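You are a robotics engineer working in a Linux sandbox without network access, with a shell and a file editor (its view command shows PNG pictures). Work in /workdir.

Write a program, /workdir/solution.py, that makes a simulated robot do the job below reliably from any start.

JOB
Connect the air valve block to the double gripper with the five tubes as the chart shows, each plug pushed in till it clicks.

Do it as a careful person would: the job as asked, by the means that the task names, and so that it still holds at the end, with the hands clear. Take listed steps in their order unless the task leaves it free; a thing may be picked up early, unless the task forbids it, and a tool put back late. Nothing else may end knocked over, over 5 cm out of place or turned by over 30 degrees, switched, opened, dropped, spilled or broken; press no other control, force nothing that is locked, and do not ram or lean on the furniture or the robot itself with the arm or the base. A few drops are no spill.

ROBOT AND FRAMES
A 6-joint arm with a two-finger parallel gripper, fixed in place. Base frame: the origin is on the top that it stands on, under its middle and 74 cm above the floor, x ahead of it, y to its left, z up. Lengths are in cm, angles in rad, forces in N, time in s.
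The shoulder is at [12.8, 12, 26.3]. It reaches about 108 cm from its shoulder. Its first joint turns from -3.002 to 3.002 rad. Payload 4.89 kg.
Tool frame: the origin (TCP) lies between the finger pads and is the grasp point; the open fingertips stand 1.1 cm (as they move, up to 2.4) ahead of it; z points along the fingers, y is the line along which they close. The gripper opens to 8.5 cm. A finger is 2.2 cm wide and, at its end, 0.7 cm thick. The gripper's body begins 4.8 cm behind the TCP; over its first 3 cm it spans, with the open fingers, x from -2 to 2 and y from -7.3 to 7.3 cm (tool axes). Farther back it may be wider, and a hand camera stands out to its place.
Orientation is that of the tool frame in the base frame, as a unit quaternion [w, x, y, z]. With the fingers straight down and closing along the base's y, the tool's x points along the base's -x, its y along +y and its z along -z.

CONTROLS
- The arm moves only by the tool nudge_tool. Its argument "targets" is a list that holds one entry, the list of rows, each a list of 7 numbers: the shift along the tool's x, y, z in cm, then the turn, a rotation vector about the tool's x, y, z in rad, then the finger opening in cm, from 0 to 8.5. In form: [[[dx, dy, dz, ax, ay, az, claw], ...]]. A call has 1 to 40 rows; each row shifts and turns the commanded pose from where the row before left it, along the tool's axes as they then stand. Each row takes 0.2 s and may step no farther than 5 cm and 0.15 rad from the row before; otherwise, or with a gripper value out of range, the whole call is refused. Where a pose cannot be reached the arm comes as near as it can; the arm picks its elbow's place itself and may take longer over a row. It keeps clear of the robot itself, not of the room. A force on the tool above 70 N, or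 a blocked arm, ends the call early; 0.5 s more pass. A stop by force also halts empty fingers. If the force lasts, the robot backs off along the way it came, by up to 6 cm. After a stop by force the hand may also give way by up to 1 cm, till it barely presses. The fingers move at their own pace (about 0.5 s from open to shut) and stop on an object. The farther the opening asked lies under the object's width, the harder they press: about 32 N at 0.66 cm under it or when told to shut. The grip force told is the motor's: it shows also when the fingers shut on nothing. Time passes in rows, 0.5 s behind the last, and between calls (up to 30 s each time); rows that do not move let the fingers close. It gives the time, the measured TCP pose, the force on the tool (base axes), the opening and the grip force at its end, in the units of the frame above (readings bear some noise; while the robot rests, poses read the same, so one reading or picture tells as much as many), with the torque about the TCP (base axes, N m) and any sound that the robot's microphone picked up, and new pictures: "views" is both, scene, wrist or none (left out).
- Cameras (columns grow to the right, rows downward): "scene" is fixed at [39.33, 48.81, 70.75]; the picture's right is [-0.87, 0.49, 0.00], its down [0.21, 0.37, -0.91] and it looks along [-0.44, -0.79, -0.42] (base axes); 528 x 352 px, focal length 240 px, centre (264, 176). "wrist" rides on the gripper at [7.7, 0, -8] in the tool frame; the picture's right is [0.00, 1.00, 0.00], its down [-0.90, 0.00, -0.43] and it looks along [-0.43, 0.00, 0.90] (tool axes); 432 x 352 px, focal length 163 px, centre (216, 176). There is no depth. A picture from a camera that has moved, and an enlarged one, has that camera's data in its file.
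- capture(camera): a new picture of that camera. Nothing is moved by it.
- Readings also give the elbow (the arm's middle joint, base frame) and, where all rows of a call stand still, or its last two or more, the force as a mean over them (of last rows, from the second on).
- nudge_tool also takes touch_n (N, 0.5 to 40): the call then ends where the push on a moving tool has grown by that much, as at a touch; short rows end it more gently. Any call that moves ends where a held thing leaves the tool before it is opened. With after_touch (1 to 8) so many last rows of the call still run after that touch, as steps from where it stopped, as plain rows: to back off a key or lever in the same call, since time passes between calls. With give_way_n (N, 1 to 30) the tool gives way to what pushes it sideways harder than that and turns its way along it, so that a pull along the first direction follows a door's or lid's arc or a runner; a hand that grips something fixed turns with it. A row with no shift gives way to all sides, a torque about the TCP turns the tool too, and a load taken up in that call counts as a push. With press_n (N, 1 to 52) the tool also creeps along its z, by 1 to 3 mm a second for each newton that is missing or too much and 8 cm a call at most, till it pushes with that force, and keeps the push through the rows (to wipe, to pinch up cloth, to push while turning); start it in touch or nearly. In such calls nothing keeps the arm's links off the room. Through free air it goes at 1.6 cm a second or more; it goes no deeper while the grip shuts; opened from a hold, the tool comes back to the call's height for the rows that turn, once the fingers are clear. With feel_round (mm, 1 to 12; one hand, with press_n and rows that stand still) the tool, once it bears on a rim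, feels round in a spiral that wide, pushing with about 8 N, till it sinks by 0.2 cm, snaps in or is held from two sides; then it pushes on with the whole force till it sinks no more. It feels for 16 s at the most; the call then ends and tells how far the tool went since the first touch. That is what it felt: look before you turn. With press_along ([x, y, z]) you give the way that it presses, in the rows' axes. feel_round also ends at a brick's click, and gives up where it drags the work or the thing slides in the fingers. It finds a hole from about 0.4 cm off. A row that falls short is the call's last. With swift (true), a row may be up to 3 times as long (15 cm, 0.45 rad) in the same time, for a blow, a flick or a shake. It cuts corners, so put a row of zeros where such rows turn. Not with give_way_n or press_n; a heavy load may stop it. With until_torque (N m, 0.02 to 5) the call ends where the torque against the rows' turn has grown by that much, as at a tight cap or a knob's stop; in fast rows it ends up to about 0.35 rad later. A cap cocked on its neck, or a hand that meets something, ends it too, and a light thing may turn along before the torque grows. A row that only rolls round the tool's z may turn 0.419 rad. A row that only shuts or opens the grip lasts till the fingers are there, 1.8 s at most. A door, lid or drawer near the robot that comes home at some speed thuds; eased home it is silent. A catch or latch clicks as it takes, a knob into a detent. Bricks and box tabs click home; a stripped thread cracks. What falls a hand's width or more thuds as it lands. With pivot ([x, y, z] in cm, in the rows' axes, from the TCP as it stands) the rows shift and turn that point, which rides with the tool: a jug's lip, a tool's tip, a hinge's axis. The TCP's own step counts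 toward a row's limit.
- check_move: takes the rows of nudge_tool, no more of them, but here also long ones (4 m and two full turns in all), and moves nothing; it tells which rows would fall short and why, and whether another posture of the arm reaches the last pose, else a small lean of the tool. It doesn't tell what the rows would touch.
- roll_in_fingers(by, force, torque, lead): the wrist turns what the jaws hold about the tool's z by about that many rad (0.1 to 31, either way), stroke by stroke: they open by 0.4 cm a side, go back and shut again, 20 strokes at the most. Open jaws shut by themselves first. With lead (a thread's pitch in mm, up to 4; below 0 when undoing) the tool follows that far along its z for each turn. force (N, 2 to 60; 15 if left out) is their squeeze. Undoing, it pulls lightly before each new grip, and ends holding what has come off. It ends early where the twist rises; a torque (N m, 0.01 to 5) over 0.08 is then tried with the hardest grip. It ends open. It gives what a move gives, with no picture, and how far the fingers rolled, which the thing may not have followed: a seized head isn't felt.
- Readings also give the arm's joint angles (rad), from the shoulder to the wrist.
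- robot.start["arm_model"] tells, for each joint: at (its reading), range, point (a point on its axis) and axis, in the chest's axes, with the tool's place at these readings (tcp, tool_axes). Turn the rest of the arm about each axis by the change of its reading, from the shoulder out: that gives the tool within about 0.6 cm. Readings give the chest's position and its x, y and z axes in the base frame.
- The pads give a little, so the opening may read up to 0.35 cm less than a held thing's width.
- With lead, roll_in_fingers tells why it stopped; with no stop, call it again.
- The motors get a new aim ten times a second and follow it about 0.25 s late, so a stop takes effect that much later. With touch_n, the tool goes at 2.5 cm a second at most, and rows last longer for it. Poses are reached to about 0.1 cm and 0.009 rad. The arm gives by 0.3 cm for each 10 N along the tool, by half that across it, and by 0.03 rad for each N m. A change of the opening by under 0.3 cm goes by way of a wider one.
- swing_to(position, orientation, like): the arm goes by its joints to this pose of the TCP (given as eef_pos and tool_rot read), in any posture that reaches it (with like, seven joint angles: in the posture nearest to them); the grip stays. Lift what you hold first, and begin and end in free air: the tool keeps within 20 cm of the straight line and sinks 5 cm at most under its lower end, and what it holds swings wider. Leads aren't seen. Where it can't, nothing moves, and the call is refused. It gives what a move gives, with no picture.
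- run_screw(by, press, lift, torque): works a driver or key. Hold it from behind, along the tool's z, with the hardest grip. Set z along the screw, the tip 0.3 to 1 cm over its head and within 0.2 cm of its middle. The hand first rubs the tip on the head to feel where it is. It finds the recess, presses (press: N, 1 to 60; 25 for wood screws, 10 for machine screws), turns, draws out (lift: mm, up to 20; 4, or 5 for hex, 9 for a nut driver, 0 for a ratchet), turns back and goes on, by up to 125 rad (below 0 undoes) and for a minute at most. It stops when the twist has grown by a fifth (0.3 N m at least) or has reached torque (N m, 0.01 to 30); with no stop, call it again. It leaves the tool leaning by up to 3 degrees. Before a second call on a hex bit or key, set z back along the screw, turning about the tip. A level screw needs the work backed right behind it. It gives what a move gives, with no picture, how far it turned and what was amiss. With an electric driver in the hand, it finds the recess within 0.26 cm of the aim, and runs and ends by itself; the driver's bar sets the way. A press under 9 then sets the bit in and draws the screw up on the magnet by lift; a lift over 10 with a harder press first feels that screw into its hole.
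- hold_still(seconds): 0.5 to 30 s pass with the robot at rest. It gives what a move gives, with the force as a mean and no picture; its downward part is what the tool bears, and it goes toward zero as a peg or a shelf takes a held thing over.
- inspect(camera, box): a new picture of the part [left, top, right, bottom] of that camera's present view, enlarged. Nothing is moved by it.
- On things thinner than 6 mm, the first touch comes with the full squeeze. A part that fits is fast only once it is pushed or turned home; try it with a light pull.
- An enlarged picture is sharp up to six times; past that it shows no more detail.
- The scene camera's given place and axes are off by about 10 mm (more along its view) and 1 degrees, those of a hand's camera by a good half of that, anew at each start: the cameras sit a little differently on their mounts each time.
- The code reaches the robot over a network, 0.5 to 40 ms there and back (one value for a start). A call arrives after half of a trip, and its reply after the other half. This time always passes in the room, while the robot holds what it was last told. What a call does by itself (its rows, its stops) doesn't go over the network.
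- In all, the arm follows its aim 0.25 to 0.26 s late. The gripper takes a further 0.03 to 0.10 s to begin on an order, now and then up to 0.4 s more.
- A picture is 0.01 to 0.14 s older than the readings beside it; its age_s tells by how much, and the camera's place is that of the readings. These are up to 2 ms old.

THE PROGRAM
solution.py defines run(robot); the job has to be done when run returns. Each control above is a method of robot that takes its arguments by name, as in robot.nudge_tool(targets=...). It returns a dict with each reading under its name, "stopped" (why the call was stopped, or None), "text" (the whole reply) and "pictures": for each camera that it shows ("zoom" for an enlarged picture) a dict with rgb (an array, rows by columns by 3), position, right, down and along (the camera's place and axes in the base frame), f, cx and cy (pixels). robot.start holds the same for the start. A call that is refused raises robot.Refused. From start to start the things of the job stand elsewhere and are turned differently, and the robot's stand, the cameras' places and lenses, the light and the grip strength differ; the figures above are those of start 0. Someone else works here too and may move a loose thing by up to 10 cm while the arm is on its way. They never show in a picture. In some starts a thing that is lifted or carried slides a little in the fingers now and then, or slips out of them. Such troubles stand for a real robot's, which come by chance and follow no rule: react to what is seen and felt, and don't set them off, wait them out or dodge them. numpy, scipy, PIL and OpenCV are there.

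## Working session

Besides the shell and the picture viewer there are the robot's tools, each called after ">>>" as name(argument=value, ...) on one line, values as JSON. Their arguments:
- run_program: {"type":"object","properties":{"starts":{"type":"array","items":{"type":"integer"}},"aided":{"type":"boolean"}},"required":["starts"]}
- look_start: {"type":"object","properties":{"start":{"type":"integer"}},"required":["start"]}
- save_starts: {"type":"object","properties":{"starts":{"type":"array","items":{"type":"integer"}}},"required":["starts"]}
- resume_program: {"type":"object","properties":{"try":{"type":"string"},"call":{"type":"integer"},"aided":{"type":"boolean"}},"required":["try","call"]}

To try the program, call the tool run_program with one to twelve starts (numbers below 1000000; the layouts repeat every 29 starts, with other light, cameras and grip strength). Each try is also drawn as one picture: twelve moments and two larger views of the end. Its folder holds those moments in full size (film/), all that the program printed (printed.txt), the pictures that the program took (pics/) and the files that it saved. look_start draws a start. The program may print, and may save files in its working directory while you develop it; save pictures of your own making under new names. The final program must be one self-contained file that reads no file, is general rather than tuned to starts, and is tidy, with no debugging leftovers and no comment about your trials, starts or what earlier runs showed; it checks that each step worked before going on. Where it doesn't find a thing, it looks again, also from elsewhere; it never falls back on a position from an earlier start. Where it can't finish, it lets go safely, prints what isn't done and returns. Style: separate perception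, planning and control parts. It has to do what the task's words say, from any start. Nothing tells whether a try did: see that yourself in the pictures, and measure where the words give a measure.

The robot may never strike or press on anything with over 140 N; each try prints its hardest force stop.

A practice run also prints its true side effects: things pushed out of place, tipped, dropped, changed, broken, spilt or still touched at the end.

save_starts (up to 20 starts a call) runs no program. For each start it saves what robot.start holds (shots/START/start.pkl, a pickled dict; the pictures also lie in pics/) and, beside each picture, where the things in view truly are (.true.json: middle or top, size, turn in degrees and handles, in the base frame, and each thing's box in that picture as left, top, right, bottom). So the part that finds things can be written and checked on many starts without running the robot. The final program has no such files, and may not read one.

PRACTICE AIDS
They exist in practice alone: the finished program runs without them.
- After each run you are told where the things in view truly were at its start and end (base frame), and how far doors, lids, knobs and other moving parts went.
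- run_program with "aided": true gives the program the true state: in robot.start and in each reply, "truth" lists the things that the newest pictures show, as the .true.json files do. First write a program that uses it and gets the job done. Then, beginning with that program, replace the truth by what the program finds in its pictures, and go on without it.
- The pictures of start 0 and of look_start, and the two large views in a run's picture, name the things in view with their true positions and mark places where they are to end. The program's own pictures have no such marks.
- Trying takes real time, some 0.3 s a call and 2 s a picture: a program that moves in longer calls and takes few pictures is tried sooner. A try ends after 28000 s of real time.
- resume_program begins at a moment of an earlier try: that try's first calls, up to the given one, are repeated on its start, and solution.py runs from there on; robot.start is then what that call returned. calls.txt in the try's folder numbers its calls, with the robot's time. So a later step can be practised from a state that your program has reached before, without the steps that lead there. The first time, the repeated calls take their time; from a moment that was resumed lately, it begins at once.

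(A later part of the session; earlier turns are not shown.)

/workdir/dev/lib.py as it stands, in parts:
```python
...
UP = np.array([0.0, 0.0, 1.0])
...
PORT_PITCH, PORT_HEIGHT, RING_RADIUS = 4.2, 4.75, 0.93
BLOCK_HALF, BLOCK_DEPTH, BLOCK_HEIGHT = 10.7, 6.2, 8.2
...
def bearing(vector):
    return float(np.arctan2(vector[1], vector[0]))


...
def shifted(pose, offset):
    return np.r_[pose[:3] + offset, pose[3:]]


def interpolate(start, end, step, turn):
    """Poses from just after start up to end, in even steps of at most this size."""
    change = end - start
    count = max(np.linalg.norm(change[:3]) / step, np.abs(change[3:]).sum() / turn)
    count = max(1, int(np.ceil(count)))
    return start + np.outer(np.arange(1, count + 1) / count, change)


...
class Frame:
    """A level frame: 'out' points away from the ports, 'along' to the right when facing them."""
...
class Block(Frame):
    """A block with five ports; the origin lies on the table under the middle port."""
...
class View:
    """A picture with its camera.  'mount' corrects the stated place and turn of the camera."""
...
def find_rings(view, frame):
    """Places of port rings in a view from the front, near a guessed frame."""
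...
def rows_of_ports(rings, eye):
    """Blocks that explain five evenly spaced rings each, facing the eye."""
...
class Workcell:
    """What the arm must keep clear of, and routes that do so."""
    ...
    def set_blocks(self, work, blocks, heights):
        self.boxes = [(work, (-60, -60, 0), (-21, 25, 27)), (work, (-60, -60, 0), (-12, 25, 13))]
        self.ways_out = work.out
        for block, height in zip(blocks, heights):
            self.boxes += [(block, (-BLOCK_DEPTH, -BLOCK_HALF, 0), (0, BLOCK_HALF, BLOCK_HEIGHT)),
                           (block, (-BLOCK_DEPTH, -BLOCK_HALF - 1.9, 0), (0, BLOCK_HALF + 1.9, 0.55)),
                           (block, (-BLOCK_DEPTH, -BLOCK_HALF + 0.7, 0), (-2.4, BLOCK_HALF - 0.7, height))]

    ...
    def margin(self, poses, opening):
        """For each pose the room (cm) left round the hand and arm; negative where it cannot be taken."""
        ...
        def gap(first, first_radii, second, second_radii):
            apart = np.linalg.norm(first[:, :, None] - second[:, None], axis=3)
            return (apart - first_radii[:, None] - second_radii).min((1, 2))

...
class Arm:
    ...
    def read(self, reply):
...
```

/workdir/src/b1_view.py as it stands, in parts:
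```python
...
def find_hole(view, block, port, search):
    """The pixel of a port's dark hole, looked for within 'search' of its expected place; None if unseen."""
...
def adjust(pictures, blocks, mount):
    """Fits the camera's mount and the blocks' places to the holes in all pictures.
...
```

View /workdir/pics/a.png

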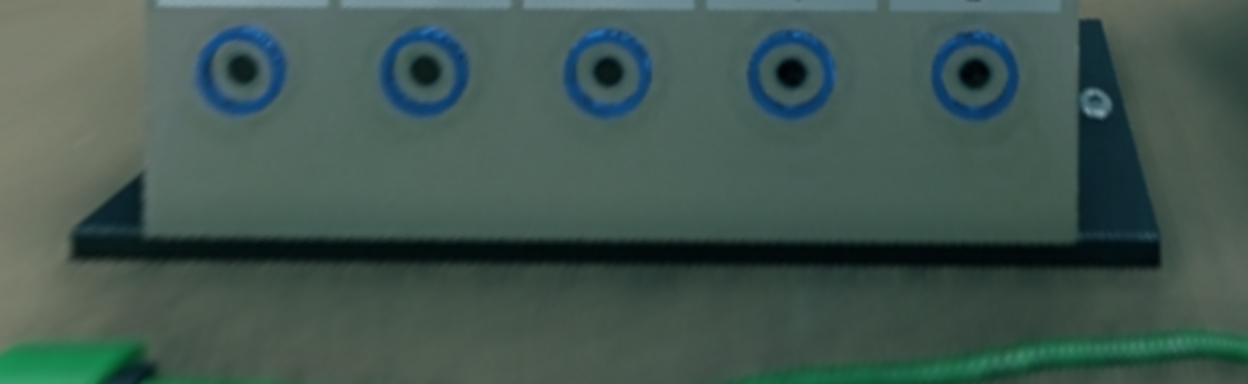

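```bash
cd /workdir && ls . src dev runs && cat src/a_head.py src/b1_view.py
```

```text
.:
__pycache__
dev
pics
runs
shots
solution.py
src
start0

dev:
base.py
cal0.npy
hook_collect.py
lib.py
mk.sh
sheet.py
t1.py
t2.py
t3.py
t4.py
t5.py
t6.py
t7.py
t8.py

runs:
002_start1
003_start0
004_start0
005_start0
006_start17
007_start13
007_start5
008_start13
008_start5

src:
a_head.py
b1_view.py
c_kin.py
d_cell.py
f_arm.py
"""Connects the valve block to the double gripper with five tubes, as the chart shows.

Lengths are in cm, angles in rad, forces in N.  A pose of the hand is the vector
(x, y, z, yaw, lean, roll); with all three angles at zero the fingers point straight down.
"""
import itertools
from dataclasses import dataclass, field

import cv2
import numpy as np
from scipy import ndimage
from scipy.optimize import least_squares, linear_sum_assignment
from scipy.spatial.transform import Rotation

COLOURS = ("red", "green", "blue", "yellow", "black")
UP = np.array([0.0, 0.0, 1.0])

# The parts.  Places on a plug are measured from the middle of its body, towards the stem.
BODY_RADIUS, BODY_HALF = 0.675, 1.25
STEM_RADIUS, STEM_TIP = 0.3, 2.55
COLLAR_RADIUS, COLLAR_END = 0.4, -1.75
TUBE_RADIUS, TUBE_LENGTH = 0.2, 58.0
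PORT_PITCH, PORT_HEIGHT, RING_RADIUS = 4.2, 4.75, 0.93
BLOCK_HALF, BLOCK_DEPTH, BLOCK_HEIGHT = 10.7, 6.2, 8.2

# The hand.
FINGER_HALF, FINGER_THICK, WIDE_OPEN = 1.1, 0.75, 8.5


class Failure(Exception):
    """A step did not work."""


# ----------------------------------------------------------------------------- geometry

def unit(vector):
    return np.asarray(vector, float) / np.linalg.norm(vector)


def heading(angle):
    return np.array([np.cos(angle), np.sin(angle), 0.0])


def bearing(vector):
    return float(np.arctan2(vector[1], vector[0]))


def wrap(angle):
    return (angle + np.pi) % (2 * np.pi) - np.pi


def tool_axes(pose):
    """The tool's axes, as columns, for one pose or an array of poses."""
    pose = np.asarray(pose, float)
    angles = np.stack([pose[..., 3], pose[..., 5], pose[..., 4] + np.pi], -1)
    return Rotation.from_euler("ZXY", angles).as_matrix()


def pose_of(position, axes):
    yaw, roll, lean = Rotation.from_matrix(axes).as_euler("ZXY")
    return np.array([*position, yaw, wrap(lean - np.pi), roll])


def pose_placing(point_in_tool, place, yaw, lean=0.0, roll=0.0):
    """The pose with these angles that brings a point of the tool to a place."""
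    pose = np.array([0, 0, 0, yaw, lean, roll], float)
    pose[:3] = place - tool_axes(pose) @ point_in_tool
    return pose


def shifted(pose, offset):
    return np.r_[pose[:3] + offset, pose[3:]]


def interpolate(start, end, step, turn):
    """Poses from just after start up to end, in even steps of at most this size."""
    change = end - start
    count = max(np.linalg.norm(change[:3]) / step, np.abs(change[3:]).sum() / turn)
    count = max(1, int(np.ceil(count)))
    return start + np.outer(np.arange(1, count + 1) / count, change)


def tip_reach(opening):
    """How far the fingertips stand ahead of the TCP at this opening."""
    return 2.42 - 0.025 * max(opening - 1.2, 0.0) ** 2


@dataclass
class Frame:
    """A level frame: 'out' points away from the ports, 'along' to the right when facing them."""
    origin: np.ndarray
    angle: float

    @property
    def out(self):
        return heading(self.angle)

    @property
    def along(self):
        return heading(self.angle + np.pi / 2)

    @property
    def axes(self):
        return np.column_stack([self.out, self.along, UP])

    def point(self, out, along, height):
        return self.origin + np.stack(np.broadcast_arrays(out, along, height), -1) @ self.axes.T

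    def local(self, points):
        return (points - self.origin) @ self.axes


@dataclass
class Block(Frame):
    """A block with five ports; the origin lies on the table under the middle port."""
    port_height: float = PORT_HEIGHT

    def ports(self):
        return self.point(0.0, PORT_PITCH * np.arange(-2, 3), self.port_height)


# ----------------------------------------------------------------------------- perception

class View:
    """A picture with its camera.  'mount' corrects the stated place and turn of the camera."""

    def __init__(self, picture, mount=None):
        self.picture = picture
        self.rgb = picture["rgb"]
        self.focal, self.centre = picture["f"], np.array([picture["cx"], picture["cy"]])
        self.size = np.array(self.rgb.shape[1::-1])
        self.eye = np.array(picture["position"], float)
        self.axes = np.column_stack([picture["right"], picture["down"], picture["along"]])
        if mount is not None:
            self.eye = self.eye + self.axes @ mount[:3]
            self.axes = self.axes @ Rotation.from_rotvec(mount[3:]).as_matrix()

    def pixel(self, points):
        local = (points - self.eye) @ self.axes
        return local[..., :2] / np.maximum(local[..., 2:], 1e-3) * self.focal + self.centre

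    def sees(self, points, margin=1.0):
        pixel = self.pixel(points)
        return ((pixel > margin) & (pixel < self.size - margin)).all(-1)

    def ray(self, pixel):
        flat = (np.asarray(pixel, float) - self.centre) / self.focal
        return np.concatenate([flat, np.ones_like(flat[..., :1])], -1) @ self.axes.T

    def on_level(self, pixel, height):
        """Where the pixels' rays meet a level plane; very far away for rays that miss it."""
        ray = self.ray(pixel)
        return self.eye + ray * ((height - self.eye[2]) / np.minimum(ray[..., 2:], -1e-3))

    def sample(self, points, image=None):
        """The picture, or an image of its size, at a two-dimensional array of points."""
        pixel = np.clip(self.pixel(points) - 0.5, -5, 5000).astype(np.float32)
        image = self.rgb.astype(np.float32) if image is None else image
        return cv2.remap(image, pixel[..., 0], pixel[..., 1], cv2.INTER_LINEAR, borderMode=cv2.BORDER_REPLICATE)


def log_colour(rgb):
    return np.log(np.maximum(rgb, 0).astype(np.float32) + 8)


def blueness(logs):
    return logs[..., 2] - logs[..., 0]


def peaks(score, threshold, spacing):
    """Rows and columns of the local maxima above a threshold, best first."""
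    found = np.argwhere((score > threshold) & (score == ndimage.maximum_filter(score, spacing)))
    return found[np.argsort(-score[tuple(found.T)])]


def ring_score(rgb, scale, stretch=1.0, shear=0.0):
    """How much each place of a straightened picture looks like a port: a blue ring round a dark hole."""
    logs = log_colour(rgb)
    blue, bright = blueness(logs), logs.mean(2)
    half = int(1.6 * scale * max(stretch, 1 + abs(shear)))
    rows, columns = np.mgrid[-half:half + 1, -half:half + 1] / scale
    rows = rows / stretch
    columns = columns + shear * rows
    radius, quarter = np.hypot(rows, columns), np.round(np.arctan2(rows, columns) / (np.pi / 2)) % 4

    def band(image, inner, outer, part=True):
        kernel = ((radius >= inner) & (radius < outer) & part).astype(np.float32)
        return cv2.filter2D(image, -1, kernel / kernel.sum())

    ring = np.min([band(blue, 0.8, 1.05, quarter == side) for side in range(4)], axis=0)
    ring -= np.maximum(band(blue, 1.25, 1.55), band(blue, 0.35, 0.6))
    hole = np.min([band(bright, 0.42, 0.68, quarter % 2 == side) for side in range(2)], axis=0) - band(bright, 0, 0.26)
    return np.minimum(ring / 0.1, hole / 0.2)


def find_rings(view, frame):
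    """Places of port rings in a view from the front, near a guessed frame."""
    scale = 8
    out, along = np.meshgrid(np.arange(-18, 18, 1 / scale), np.arange(-48, 48, 1 / scale), indexing="ij")
    grid = frame.point(out, along, PORT_HEIGHT)
    rgb = view.sample(grid)
    score = np.max([ring_score(rgb, scale, stretch, shear)
                    for stretch in (0.7, 1.0, 1.4) for shear in (-0.4, 0.0, 0.4)], axis=0)
    score[~view.sees(grid, 6)] = 0
    found = tuple(peaks(score, 0.6, 15)[:20].T)
    return grid[found]


def rows_of_ports(rings, eye):
    """Blocks that explain five evenly spaced rings each, facing the eye."""
    blocks = []
    for first, last in itertools.combinations(rings, 2):
        if abs(np.linalg.norm(last - first) / (4 * PORT_PITCH) - 1) > 0.15:
            continue
        row = first + np.outer(np.linspace(0, 1, 5), last - first)
        if np.linalg.norm(row[:, None] - rings, axis=2).min(1).max() < 0.5:
            angle = bearing(last - first) + np.pi / 2
            if heading(angle) @ (eye - row[2]) < 0:
                angle -= np.pi
            if all(np.linalg.norm(row[2, :2] - other.origin[:2]) > BLOCK_HALF for other in blocks):
                blocks.append(Block(row[2] * [1, 1, 0], wrap(angle)))
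    return blocks


def find_hole(view, block, port, search):
    """The pixel of a port's dark hole, looked for within 'search' of its expected place; None if unseen."""
    scale = 24
    span = np.arange(-(search + 1.6) * scale, (search + 1.6) * scale + 1) / scale
    grid = port + span[None, :, None] * block.along + span[:, None, None] * UP
    if not view.sees(port, 12):
        return None
    rgb = view.sample(grid)
    bright = log_colour(rgb).mean(2)
    score = ring_score(rgb, scale) * (np.hypot(*np.meshgrid(span, span)) < search)
    row, column = np.unravel_index(score.argmax(), score.shape)
    if score[row, column] < 1.0:
        return None
    middle = np.array([row, column], float)
    index = np.indices(score.shape).transpose(1, 2, 0)
    for _ in range(3):
        distance = np.linalg.norm(index - middle, axis=2) / scale
        dark, light = np.median(bright[distance < 0.2]), np.median(bright[(distance > 0.45) & (distance < 0.65)])
        weight = np.clip((light - bright) / max(light - dark, 0.05) * 2 - 0.5, 0, 1) * (distance < 0.55)
        middle = np.tensordot(weight, index, 2) / max(weight.sum(), 1e-6)
    height, side = span[0] + middle / scale
    return view.pixel(port + side * block.along + height * UP)


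def adjust(pictures, blocks, mount):
    """Fits the camera's mount and the blocks' places to the holes in all pictures.

    Returns the blocks, the mount and how far (cm) the holes lie from the fit."""
    def unpack(x):
        return [Block(np.array([*x[7 + 3 * i:9 + 3 * i], 0.0]), x[9 + 3 * i], x[6]) for i in range(len(blocks))], x[:6]

    def misfits(x):
        fitted, correction = unpack(x)
        ports = np.concatenate([block.ports() for block in fitted])
        errors = []
        for picture, numbers, pixels in sightings:
            view = View(picture, correction)
            distance = np.linalg.norm(ports[numbers] - view.eye, axis=1, keepdims=True)
            errors.append(((view.pixel(ports[numbers]) - pixels) * distance / view.focal).ravel())
        return np.concatenate(errors)

    def cost(x):
        return np.r_[misfits(x), 0.02 * x[:3], 1.0 * x[3:6], 0.1 * (x[6] - PORT_HEIGHT)]

    x = np.r_[mount, blocks[0].port_height, np.ravel([[*block.origin[:2], block.angle] for block in blocks])]
    for search in (1.9, 0.8, 0.5):
        sightings = []
        fitted, correction = unpack(x)
        for picture in pictures:
            view = View(picture, correction)
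            holes = [find_hole(view, block, port, search) for block in fitted for port in block.ports()]
            numbers = [n for n, hole in enumerate(holes) if hole is not None]
            if len(numbers) >= 2:
                sightings.append((picture, numbers, np.array([holes[n] for n in numbers])))
        if not sightings:
            raise Failure("the ports were not seen")
        x = least_squares(cost, x, loss="soft_l1", f_scale=0.03).x
    return *unpack(x), np.abs(misfits(x))
```

```bash
cd /workdir && cat src/c_kin.py src/d_cell.py src/f_arm.py dev/hook_collect.py dev/mk.sh dev/sheet.py
```

```text
# ----------------------------------------------------------------------------- planning

class Kinematics:
    """Closed-form joint angles and link places of the arm, elbow up."""

    def __init__(self, start):
        model = start["arm_model"]
        chest, axes = np.array(start["chest position"]), np.array(start["chest axes"])
        points = chest + np.array(model["point"]) @ axes
        across = np.array(model["axis"][1]) @ axes
        forward = np.cross(across, UP)
        self.base = points[0]
        _, shoulder, _, elbow, knuckle, wrist, _ = (points - self.base) @ np.column_stack([forward, across, UP])
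        self.sides = shoulder[1], elbow[1], wrist[1]
        self.upper = np.linalg.norm(elbow[::2])
        self.fore = np.linalg.norm((knuckle - elbow)[::2])
        bend = np.array(model["axis"][5]) @ axes
        tool_z = np.array(model["tool_axes"][2]) @ axes
        tcp = chest + np.array(model["tcp"]) @ axes
        self.hand = (tcp - points[5]) @ tool_z
        self.wrist = abs((tcp - points[5]) @ bend)
        self.limits = np.array(model["range"])[[0, 1, 3, 4, 5, 6]]

    def solve(self, poses):
        """For an array of poses: joint angles, slack to the nearest limit, and spheres round the links."""
        axes = tool_axes(poses)
        tool_x, tool_z = axes[:, :, 0], axes[:, :, 2]
        centre = poses[:, :3] - self.hand * tool_z - self.base
        radius = np.hypot(centre[:, 0], centre[:, 1])
        swing = np.arctan2(centre[:, 1], centre[:, 0]) - np.arcsin(np.minimum(self.sides[2] / radius, 1))
        forward = np.column_stack([np.cos(swing), np.sin(swing), 0 * swing])
        across = np.cross(UP, forward)
        bend = np.cross(across, tool_z)
        sine = np.linalg.norm(bend, axis=1)
        bend /= sine[:, None]
        knuckle = centre + self.wrist * bend
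        ahead, height = (knuckle * forward).sum(1), knuckle[:, 2]
        span = np.hypot(ahead, height)
        fold = np.arccos(np.clip((span ** 2 - self.upper ** 2 - self.fore ** 2) / (2 * self.upper * self.fore), -1, 1))
        lift = np.arctan2(ahead, height) - np.arctan2(self.fore * np.sin(fold), self.upper + self.fore * np.cos(fold))
        pitch = lift + fold - np.arctan2(-(bend * forward).sum(1), -bend[:, 2]) + np.pi / 2
        joints = np.column_stack([
            swing, lift, fold, wrap(pitch - np.pi / 2) + np.pi / 2, np.arctan2(sine, (across * tool_z).sum(1)),
            np.arctan2((np.cross(bend, tool_x) * tool_z).sum(1), (bend * tool_x).sum(1))])
        slack = np.minimum(joints - self.limits[:, 0], self.limits[:, 1] - joints).min(1)
        slack = np.min([slack, fold - 0.3, sine - 0.3, (radius - self.sides[2] - 3) / 10], axis=0)

        elbow = self.upper * (np.sin(lift)[:, None] * forward + np.cos(lift)[:, None] * UP)
        near = knuckle + (self.sides[1] - self.sides[2]) * across
        links = [(self.sides[0] * across, elbow + self.sides[0] * across, 6.0, 7),
                 (elbow + self.sides[1] * across, near, 4.3, 10),
                 (near - 1.5 * across, knuckle, 4.3, 4),
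                 (knuckle + 1.5 * bend, centre, 4.3, 4),
                 (centre - 1.5 * tool_z, centre + 10 * tool_z, 4.4, 4)]
        centres = [a + share * (b - a) for a, b, _, count in links for share in np.linspace(0, 1, count)]
        radii = [size for _, _, size, count in links for _ in range(count)]
        return joints, slack, np.stack(centres, 1) + self.base, np.array(radii)

    def unwind(self, pose):
        """The same pose, with its yaw on the turn that the last joint can reach."""
        joints = self.solve(pose[None])[0][0]
        pose = pose.copy()
        pose[3] += 2 * np.pi * round((joints[0] - joints[5] - pose[3]) / (2 * np.pi))
        return pose


def hand_spheres(opening):
    """Rows of (x, y, z, radius) in the tool frame that cover the fingers, the gripper and its camera."""
    tip, inner = tip_reach(opening), opening / 2
    knuckle = np.array([5.7 + 0.075 * opening, -6.4 - 0.25 * opening])
    joint = np.array([inner + 2.5, tip - 5.1])
    finger = [(0.73, inner + 0.37, tip - back, 0.37) for back in (0.37, 1.2, 2.0)]
    finger += [(0.6, inner + 0.9, tip - 2.7, 0.6), (0.65, inner + 1.3, tip - 3.9, 0.7)]
    finger += [(0.6, *(joint + share * (knuckle - joint)), 0.75) for share in (0, 0.33, 0.67, 1)]
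    finger += [(1.0, inner * 0.7 + 0.8, -3.4, 1.0)]
    spheres = [(sx * x, sy * y, z, r) for x, y, z, r in finger for sx in (-1, 1) for sy in (-1, 1)]
    spheres += [(0, y, -6.6, 2.0) for y in (-2.3, 0, 2.3)] + [(0, 0, -10.4, 4.0), (0, 0, -13, 4.3)]
    spheres += [(-3.9, 0, -8.2, 1.8), (-3.9, 0, -10.4, 1.8), (8.3, 0, -9.3, 2.5), (5.4, 0, -10.8, 1.6)]
    return np.array(spheres)


class Workcell:
    """What the arm must keep clear of, and routes that do so."""

    def __init__(self, start):
        self.kinematics = Kinematics(start)
        self.boxes = []
        self.ways_out = UP * 0
        camera = start["pictures"]["wrist"]
        w, x, y, z = start["tool_rot"]
        axes = Rotation.from_quat([x, y, z, w]).as_matrix()
        self.eye_in_tool = (np.array(camera["position"]) - start["eef_pos"]) @ axes
        self.camera_tilt = float(np.arccos(camera["along"] @ axes[:, 2]))

    def set_unexplored(self):
        """Before anything is found, everything up to the chart's height counts as occupied."""
        self.boxes = [(Frame(np.zeros(3), 0.0), (-200, -200, 0), (200, 200, 27))]

    def set_guess(self, work):
        self.boxes = [(work, (-60, -80, 0), (9, 80, 22)), (work, (-60, -80, 0), (-10, 80, 27))]
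        self.ways_out = work.out

    def set_blocks(self, work, blocks, heights):
        self.boxes = [(work, (-60, -60, 0), (-21, 25, 27)), (work, (-60, -60, 0), (-12, 25, 13))]
        self.ways_out = work.out
        for block, height in zip(blocks, heights):
            self.boxes += [(block, (-BLOCK_DEPTH, -BLOCK_HALF, 0), (0, BLOCK_HALF, BLOCK_HEIGHT)),
                           (block, (-BLOCK_DEPTH, -BLOCK_HALF - 1.9, 0), (0, BLOCK_HALF + 1.9, 0.55)),
                           (block, (-BLOCK_DEPTH, -BLOCK_HALF + 0.7, 0), (-2.4, BLOCK_HALF - 0.7, height))]

    def distance(self, points):
        """How far points are from the fixed things on the table."""
        nearest = np.full(points.shape[:-1], np.inf)
        for frame, low, high in self.boxes:
            local = frame.local(points)
            beyond = np.maximum(np.array(low) - local, local - np.array(high))
            nearest = np.minimum(nearest, np.linalg.norm(np.maximum(beyond, 0), axis=-1) + np.minimum(beyond.max(-1), 0))
        return nearest

    def margin(self, poses, opening):
        """For each pose the room (cm) left round the hand and arm; negative where it cannot be taken."""
        poses = np.atleast_2d(poses)
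        joints, slack, links, link_radii = self.kinematics.solve(poses)
        spheres = hand_spheres(opening)
        hand = poses[:, None, :3] + np.einsum("nij,kj->nki", tool_axes(poses), spheres[:, :3])
        bulky = spheres[:, 3] > 1.2
        body = np.concatenate([hand[:, bulky], links[:, -8:]], 1)
        body_radii = np.r_[spheres[bulky, 3], link_radii[-8:]]
        column = self.kinematics.base + np.outer([-16, -8, 0], UP)
        trunk = np.concatenate([links[:, :7], np.broadcast_to(column, (len(poses), 3, 3))], 1)
        trunk_radii = np.r_[link_radii[:7], 8.0, 7.0, 7.0]

        def gap(first, first_radii, second, second_radii):
            apart = np.linalg.norm(first[:, :, None] - second[:, None], axis=3)
            return (apart - first_radii[:, None] - second_radii).min((1, 2))

        room = np.min([
            (self.distance(hand) - spheres[:, 3]).min(1),
            (self.distance(links[:, 7:]) - link_radii[7:]).min(1) - 1.0,
            (hand[:, bulky, 2] - spheres[bulky, 3]).min(1),
            (links[..., 2] - link_radii).min(1) - 3.0,
            gap(np.concatenate([body, links[:, 14:21]], 1), np.r_[body_radii, link_radii[14:21]], trunk, trunk_radii) - 1.0,
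            gap(hand[:, bulky], spheres[bulky, 3], links[:, 7:17], link_radii[7:17]) - 0.5], axis=0)
        wound = np.abs(joints[:, 0] - joints[:, 5] - poses[:, 3]) > np.pi / 2
        return np.where((slack < 0.04) | wound, -10.0, room)

    def route(self, start, goal, opening, room=1.0):
        """Via poses from start to goal, the goal included; None if no way is found."""
        ends = self.margin([start, goal], opening)
        if ends[1] < 0:
            return None
        for outward, rise in itertools.product((0, 6, 14), (None, 0, 5, 11, 18, 26)):
            vias = []
            if rise is not None:
                height = max(start[2], goal[2]) + rise
                vias = [shifted(pose, outward * self.ways_out + (height - pose[2]) * UP) for pose in (start, goal)]
            elif outward:
                continue
            stops = [start, *vias, goal]
            path = np.concatenate([interpolate(a, b, 1.5, 0.08) for a, b in zip(stops, stops[1:])])
            from_ends = np.linalg.norm(path[:, None, :3] - np.array([start[:3], goal[:3]]), axis=2)
            needed = np.minimum(room, (ends - 0.15 + 0.1 * from_ends).min(1))
            if (self.margin(path, opening) >= needed).all():
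                return stops[1:]
        return None

    def view_poses(self, eye, target, facing=None, sides=(1, -1)):
        """Poses that put the camera at 'eye' with the target in the part of its picture above the fingers."""
        toward = target - eye
        facing = bearing(toward) if facing is None else facing
        slant = np.arctan2(toward @ heading(facing), -toward[2])
        for side, above in itertools.product(sides, (0.35, 0.2, 0.5)):
            yaw = facing + (np.pi if side > 0 else 0.0)
            yield self.kinematics.unwind(pose_placing(self.eye_in_tool, eye, yaw, self.camera_tilt + side * slant - above))


# ----------------------------------------------------------------------------- control

class Arm:
    """Moves the hand through poses and keeps track of the commanded and the measured one."""

    def __init__(self, robot, cell):
        self.robot, self.cell = robot, cell
        self.opening = WIDE_OPEN
        self.mount = np.zeros(6)
        self.read(robot.start)
        self.commanded = self.pose.copy()

    def read(self, reply):
        self.reply = reply
        w, x, y, z = reply["tool_rot"]
        self.axes = Rotation.from_quat([x, y, z, w]).as_matrix()
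        self.pose = self.cell.kinematics.unwind(pose_of(reply["eef_pos"], self.axes))
        self.position = self.pose[:3]
        self.force = np.array(reply.get("mean force", reply["force"]), float)
        self.width = reply["grip_width"]

    def heard(self, *sounds):
        return any(line.startswith("heard") and sound in line for line in self.reply["text"].splitlines() for sound in sounds)

    def move(self, *stops, opening=None, step=3.0, turn=0.13, rest=0, **options):
        """Goes through the poses on straight lines.  True if the move was made in full."""
        self.opening = self.opening if opening is None else float(opening)
        stops = [self.commanded, *stops]
        path = np.concatenate([[stops[0]]] + [interpolate(a, b, step, turn) for a, b in zip(stops, stops[1:])])
        path = np.concatenate([path] + [path[-1:]] * rest)
        for first in range(0, len(path) - 1, 40):
            part = path[first:first + 41]
            axes = tool_axes(part)
            shifts = np.einsum("nji,nj->ni", axes[:-1], np.diff(part[:, :3], axis=0))
            turns = Rotation.from_matrix(axes[:-1].transpose(0, 2, 1) @ axes[1:]).as_rotvec()
            rows = np.column_stack([shifts, turns, np.full(len(shifts), self.opening)])
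            self.read(self.robot.nudge_tool(targets=[rows.tolist()], **options))
            if self.reply["stopped"] or "out of reach" in self.reply["text"]:
                self.commanded = self.pose.copy()
                return False
            self.commanded = part[-1].copy()
        if np.linalg.norm(self.position - self.commanded[:3]) > 0.7 + 0.03 * np.linalg.norm(self.force):
            self.commanded = self.pose.copy()
            return False
        return True

    def shift(self, offset, **options):
        return self.move(shifted(self.commanded, offset), **options)

    def grip(self, opening):
        self.move(self.commanded, opening=opening)

    def travel(self, goal, opening=None, **options):
        """Goes to a pose by a free route.  False, with no move, if there is none."""
        route = self.cell.route(self.commanded, goal, max(self.width, opening or 0), **options)
        if route is None:
            return False
        if not self.move(*route, opening=opening, rest=1):
            raise Failure("a move was cut short: " + str(self.reply["stopped"] or "out of reach"))
        return True

    def camera(self):
        """The wrist camera as it stands now, without a picture."""
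        first = self.robot.start["pictures"]["wrist"]
        w, x, y, z = self.robot.start["tool_rot"]
        turn = self.axes @ Rotation.from_quat([x, y, z, w]).as_matrix().T
        now = {name: turn @ first[name] for name in ("right", "down", "along")}
        return View({**first, **now, "position": self.position + self.axes @ self.cell.eye_in_tool}, self.mount)

    def look(self, points, most=6.0):
        """A picture of the wrist camera, enlarged as far as these points allow."""
        camera = self.camera()
        pixels = np.clip(camera.pixel(np.reshape(points, (-1, 3))), 0, camera.size)
        low, high = pixels.min(0), pixels.max(0)
        size = camera.size * min(1.0, max(((high - low) / camera.size).max(), 1 / most))
        corner = np.clip((low + high - size) / 2, 0, camera.size - size)
        box = [int(v) for v in (*corner, *np.minimum(np.ceil(corner + size), camera.size))]
        return View(self.robot.inspect(camera="wrist", box=box)["pictures"]["zoom"], self.mount)

import pickle,time
def run(robot):
    np.set_printoptions(precision=2,suppress=True,linewidth=200)
    D={'start':robot.start,'scene':[],'search':[],'cal':[],'chart':[],'top':[]}
    try: collect(robot,D)
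    finally: pickle.dump(D,open('data.pkl','wb'))
def collect(robot,D):
    cell=Workcell(robot.start);arm=Arm(robot,cell)
    v=View(robot.start['pictures']['scene'])
    for i in range(3):
        for j in range(3):
            box=[176*i,117*j,176*i+176,117*j+118]
            px=np.stack(np.meshgrid(np.linspace(box[0],box[2],12),np.linspace(box[1],box[3],12)),-1)
            X=v.on_level(px,0);r=np.linalg.norm(X[...,:2]-cell.kinematics.base[:2],axis=-1)
            if ((r<90)&(r>20)&(X[...,0]>10)).mean()>.1: D['scene'].append(robot.inspect(camera='scene',box=box)['pictures']['zoom'])
    T=[t for t in robot.start['truth'] if 'air tube' in t['name']]
    c=np.mean([t['centre'] for t in T],0)*[1,1,0]
    E=np.array([p for t in T for p in np.array(t['corners'])-t['centre']])[:,:2];d=np.linalg.svd(E)[2][0]
    ang=bearing(d)+np.pi/2
    if heading(ang)@(c-cell.kinematics.base)<0: ang-=np.pi
    work=Frame(c-11*heading(ang),wrap(ang));cell.set_guess(work);D['guess']=(work.origin,work.angle)
    def goview(eye,target,opening=None,**k):
        for pose in cell.view_poses(eye,target,**k):
            if arm.travel(pose,opening): return True
        print('no view',eye,target);return False
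    blocks=[]
    for s in (-15,15):
        goview(work.point(27,s*.7,25),work.point(0,s,4.75),sides=(-1,1))
        v=arm.look(work.point(0,[s-19,s+19],4.75));D['search'].append(v.picture)
        for b in rows_of_ports(find_rings(v,work),v.eye):
            if all(np.linalg.norm(b.origin-o.origin)>10 for o in blocks): blocks.append(b)
    print(len(blocks),'blocks')
    blocks.sort(key=lambda b:b.origin@work.along)
    work=Frame((blocks[0].origin+blocks[1].origin)/2,bearing(blocks[1].origin-blocks[0].origin)-np.pi/2)
    cell.set_blocks(work,blocks,[22,22])
    def front(b): return b.point([0,0,0,0],[-11.5,11.5,-11.5,11.5],[2,2,9,9])
    for k,side,o,a,z in ((0,1,14,7,19),(1,1,13,-8,17),(1,-1,17,4,19),(0,-1,12,-3,15)):
        b=blocks[k]
        if goview(b.point(o,a,z),b.point(0,0,4.75),sides=(side,)): D['cal'].append(arm.look(front(b)).picture)
    blocks,arm.mount,e=adjust(D['cal'],blocks,arm.mount)
    work=Frame((blocks[0].origin+blocks[1].origin)/2,bearing(blocks[1].origin-blocks[0].origin)-np.pi/2)
    cell.set_blocks(work,blocks,[14.5,22])
    D['blocks']=[(b.origin,b.angle,b.port_height) for b in blocks];D['mount']=arm.mount
    print('blocks',D['blocks'],'mount',arm.mount*[1,1,1,100,100,100],len(e),e.mean(),e.max())
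    if goview(work.point(14,-15,34),work.point(-29,-18,13)):
        v=arm.look(work.point(-29,[-48,12,-48,12],[0,0,27,27]));D['chart'].append(v.picture)
    D['truth']=[]
    for a in (-32,0,32):
        if goview(work.point(12,a,32),work.point(12,a,0),facing=work.angle+np.pi):
            v=arm.look(work.point([-4,26,-4,26],[a-19,a-19,a+19,a+19],0));D['top'].append(v.picture)
    D['truth']=robot.capture(camera='scene')['truth']
#!/bin/sh
cd /workdir; cat src/*.py > dev/lib.py; cat dev/lib.py $1 > solution.py; python3 -m py_compile solution.py
import sys,glob,numpy as np
from PIL import Image, ImageDraw
def sheet(files,out,cols=4,scale=1):
    ims=[Image.open(f).convert('RGB') for f in files]
    ims=[i.resize((int(i.width*scale),int(i.height*scale)),Image.LANCZOS) if scale!=1 else i for i in ims]
    w=max(i.width for i in ims);h=max(i.height for i in ims)
    S=Image.new('RGB',(w*cols,h*((len(ims)+cols-1)//cols)))
    for k,(i,f) in enumerate(zip(ims,files)):
        ImageDraw.Draw(i).text((2,2),f.split('/')[-1],fill=(255,255,0))
        S.paste(i,((k%cols)*w,(k//cols)*h))
    S.save(out)
if __name__=='__main__':
    sheet(sys.argv[4:],sys.argv[1],int(sys.argv[2]),float(sys.argv[3]))
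```

```bash
cd /workdir && cat > dev/t9.py <<'E'
import sys,pickle;sys.path.insert(0,'dev')
from lib import *
np.set_printoptions(precision=2,suppress=True,linewidth=200)
D=pickle.load(open('runs/008_start5/data.pkl','rb'))
cell=Workcell(D['start'])
print(D.keys(),D.get('blocks'),D['guess'])
work=Frame(*D['guess'])
blocks=[]
for p in D['search']:
    v=View(p)
    for b in rows_of_ports(find_rings(v,work),v.eye):
        if all(np.linalg.norm(b.origin-o.origin)>10 for o in blocks): blocks.append(b)
blocks.sort(key=lambda b:b.origin@work.along);print(blocks)
work=Frame((blocks[0].origin+blocks[1].origin)/2,bearing(blocks[1].origin-blocks[0].origin)-np.pi/2)
cell.set_blocks(work,blocks,[22,22])
a=np.array((38.74,-51.99,8.09,.46,.93,0));b=np.array((38.57,-36.56,5.98,-.56,.84,0))
print(cell.margin([a,b],8.5))
for o,r in ((0,5),(6,5),(6,0),(14,11)):
    h=max(a[2],b[2])+r
    st=[a,shifted(a,o*work.out+(h-a[2])*UP),shifted(b,o*work.out+(h-b[2])*UP),b]
    for p,q in zip(st,st[1:]): print(o,r,cell.margin(interpolate(p,q,1.5,.08),8.5))
E
python3 dev/t9.py
```

```text
dict_keys(['start', 'scene', 'search', 'cal', 'chart', 'top', 'guess', 'blocks', 'mount', 'truth']) [(array([ 25.79, -58.84,   0.  ]), np.float64(-7.148149198484985e-05), np.float64(4.752110786870037)), (array([ 25.6 , -28.29,   0.  ]), np.float64(-0.0036552337984232285), np.float64(4.752110786870037))] (array([ 24.22, -40.78,   0.  ]), 0.005906134230806437)
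[Block(origin=array([ 26.26, -58.21,   0.  ]), angle=-0.0016125210814976754, port_height=4.75), Block(origin=array([ 26.27, -28.84,   0.  ]), angle=-0.009130326428055113, port_height=4.75)]
[1.6  6.75]
0 5 [1.6 1.6 1.6 1.6]
0 5 [1.04 0.73 0.68 0.86 1.24 1.76 2.39 3.09 3.83 4.6  5.37 6.15 6.92 7.68]
0 5 [7.68 7.68 7.68 7.68 6.75]
6 5 [1.49 1.39 1.29 1.2  1.12 1.04]
6 5 [0.7  0.62 0.79 1.16 1.69 2.33 3.04 3.8  4.59 5.38 6.18 6.97 7.75 8.52]
6 5 [8.41 8.29 8.18 8.06 7.93 7.76 6.75]
6 0 [1.44 1.29 1.16 1.04]
6 0 [0.7  0.62 0.79 1.16 1.69 2.33 3.04 3.8  4.59 5.38 6.18 6.97 7.75 8.52]
6 0 [8.36 8.02 7.59 7.17 6.75]
14 11 [1.47 1.36 1.25 1.15 1.06 0.97 0.9  0.83 0.77 0.72 0.67 0.63]
14 11 [0.56 0.75 1.14 1.7  2.36 3.1  3.88 4.39 4.97 5.61 6.31 7.05 7.82 8.61]
14 11 [8.64 8.67 8.69 8.71 8.73 8.72 8.58 8.44 8.3  8.15 8.   7.76 6.75]
```

```bash
cd /workdir && python3 - <<'E'
import re
p='src/b1_view.py';s=open(p).read()
a=s.index('def rows_of_ports');b=s.index('def find_hole')
s=s[:a]+'''def rows_of_ports(view, frame):
    """Rows of five evenly spaced rings in a view from the front, each from left to right."""
    rings, rows = find_rings(view, frame), []
    for first, last in itertools.permutations(rings, 2):
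        row = first + np.outer(np.linspace(0, 1, 5), last - first)
        spaced = abs(np.linalg.norm(last - first) / (4 * PORT_PITCH) - 1) < 0.18
        if spaced and np.cross(last - first, UP) @ (view.eye - first) > 0:
            apart = np.linalg.norm(row[:, None] - rings, axis=2)
            if apart.min(1).max() < 0.5 and all(np.linalg.norm(row[2] - other[2]) > BLOCK_HALF for other in rows):
                rows.append(rings[apart.argmin(1)])
    return rows


def block_at(row):
    return Block(row.mean(0) * [1, 1, 0], bearing(np.cross(row[-1] - row[0], UP)))


'''+s[b:]
a=s.index('def adjust')
s=s[:a]+'''def adjust(pictures, blocks):
    """Fits the camera's mount and the blocks' places to the holes in all pictures.

    Returns the blocks, the mount, and for each picture how far (cm) its holes lie from the fit."""
    def unpack(x):
        return [Block(np.array([*x[7 + 3 * i:9 + 3 * i], 0.0]), x[9 + 3 * i], x[6]) for i in range(len(blocks))], x[:6]

    def misfits(x):
        fitted, mount = unpack(x)
        ports = np.concatenate([block.ports() for block in fitted])
        for picture, holes in zip(pictures, sightings):
            view = View(picture, mount)
            yield np.ravel([(view.pixel(ports[n]) - pixel) * np.linalg.norm(ports[n] - view.eye) / view.focal
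                            for n, pixel in holes.items() if pixel is not None])

    def cost(x):
        return np.concatenate([*misfits(x), 0.02 * x[:3], x[3:6], [0.1 * (x[6] - PORT_HEIGHT)]])

    def rough_sighting(view):
        return {5 * i + n: pixel for row in rows_of_ports(view, blocks[0]) for i, block in enumerate(blocks)
                if np.linalg.norm(row[2, :2] - block.origin[:2]) < 7 for n, pixel in enumerate(view.pixel(row))}

    def fine_sighting(view, fitted):
        return {5 * i + n: find_hole(view, block, port, 0.6) for i, block in enumerate(fitted)
                for n, port in enumerate(block.ports())}

    x = np.r_[np.zeros(6), PORT_HEIGHT, np.ravel([[*block.origin[:2], block.angle] for block in blocks])]
    sightings = [rough_sighting(View(picture)) for picture in pictures]
    for _ in range(2):
        x = least_squares(cost, x, loss="soft_l1", f_scale=0.03).x
        fitted, mount = unpack(x)
        sightings = [fine_sighting(View(picture, mount), fitted) for picture in pictures]
    x = least_squares(cost, x, loss="soft_l1", f_scale=0.03).x
    return *unpack(x), [np.abs(errors) for errors in misfits(x)]
'''
open(p,'w').write(s)
p='src/d_cell.py';s=open(p).read()
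s=s.replace('''            gap(np.concatenate([body, links[:, 14:21]], 1), np.r_[body_radii, link_radii[14:21]], trunk, trunk_radii) - 1.0,
            gap(hand[:, bulky], spheres[bulky, 3], links[:, 7:17], link_radii[7:17]) - 0.5], axis=0)''','''            4 * gap(np.concatenate([body, links[:, 14:21]], 1), np.r_[body_radii, link_radii[14:21]], trunk, trunk_radii) - 3,
            4 * gap(hand[:, bulky], spheres[bulky, 3], links[:, 7:17], link_radii[7:17]) - 1], axis=0)''')
open(p,'w').write(s)
p='dev/hook_collect.py';s=open(p).read()
s=s.replace('for b in rows_of_ports(find_rings(v,work),v.eye):','for b in map(block_at,rows_of_ports(v,work)):')
s=s.replace("adjust(D['cal'],blocks,arm.mount)","adjust(D['cal'],blocks)").replace("len(e),e.mean(),e.max())","[(len(q),round(q.max(),3) if len(q) else 0) for q in e])")
open(p,'w').write(s)
E
sh dev/mk.sh dev/hook_collect.py; cat > dev/t9.py <<'E'
import sys,pickle,time;sys.path.insert(0,'dev')
from lib import *
np.set_printoptions(precision=3,suppress=True,linewidth=200)
for f in ('008_start5','008_start13'):
    D=pickle.load(open(f'runs/{f}/data.pkl','rb'))
    work=Frame(*D['guess']);blocks=[]
    for p in D['search']:
        for b in map(block_at,rows_of_ports(View(p),work)):
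            if all(np.linalg.norm(b.origin-o.origin)>10 for o in blocks): blocks.append(b)
    blocks.sort(key=lambda b:b.origin@work.along)
    t=time.time();b,m,e=adjust(D['cal'],blocks);print(b,m,[(len(q),q.max()) for q in e],time.time()-t)
E
python3 dev/t9.py
```

```text
[Block(origin=array([ 24.669, -58.96 ,   0.   ]), angle=np.float64(-0.0006263600068304844), port_height=np.float64(4.794891735835058)), Block(origin=array([ 24.667, -28.903,   0.   ]), angle=np.float64(-0.003820503270609228), port_height=np.float64(4.794891735835058))] [ 0.428  0.387  1.064 -0.01  -0.001 -0.003] [(10, np.float64(0.006449167098309179)), (10, np.float64(0.005441615299004382)), (10, np.float64(0.005416667469757179))] 5.2315051555633545
[Block(origin=array([ 55.507, -27.964,   0.   ]), angle=np.float64(0.7848877130837274), port_height=np.float64(4.681124394271102)), Block(origin=array([34.322, -6.742,  0.   ]), angle=np.float64(0.7826646820253328), port_height=np.float64(4.681124394271102))] [-0.056 -0.104 -1.403 -0.011  0.001  0.002] [(10, np.float64(0.008772686621269834)), (10, np.float64(0.011395022966950545)), (10, np.float64(0.008208186137632592))] 5.21383810043335
```

```bash
cd /workdir && sed -i 's/0.02 \* x\[:3\], x\[3:6\], \[0.1 \* (x\[6\] - PORT_HEIGHT)\]/0.003 * x[:3], 0.2 * x[3:6], [0.003 * (x[6] - PORT_HEIGHT)]/' src/b1_view.py && sh dev/mk.sh dev/hook_collect.py && python3 dev/t9.py
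```

```text
[Block(origin=array([ 24.157, -59.016,   0.   ]), angle=np.float64(-0.0005597810520620999), port_height=np.float64(4.376703381404921)), Block(origin=array([ 24.232, -29.185,   0.   ]), angle=np.float64(-0.003602177241599972), port_height=np.float64(4.376703381404921))] [ 0.608  0.157  1.66  -0.01  -0.001 -0.003] [(10, np.float64(0.006182712302077127)), (10, np.float64(0.005393181241991639)), (10, np.float64(0.004809013939632469))] 4.726277589797974
[Block(origin=array([ 54.031, -29.82 ,   0.   ]), angle=np.float64(0.7852208160022631), port_height=np.float64(2.752238508940599)), Block(origin=array([33.819, -9.083,  0.   ]), angle=np.float64(0.7842672259503495), port_height=np.float64(2.752238508940599))] [ 0.77  -1.143  1.355 -0.009  0.001  0.001] [(10, np.float64(0.007947042238640815)), (10, np.float64(0.0048596436423939664)), (10, np.float64(0.006976228378563862))] 4.885923862457275
```

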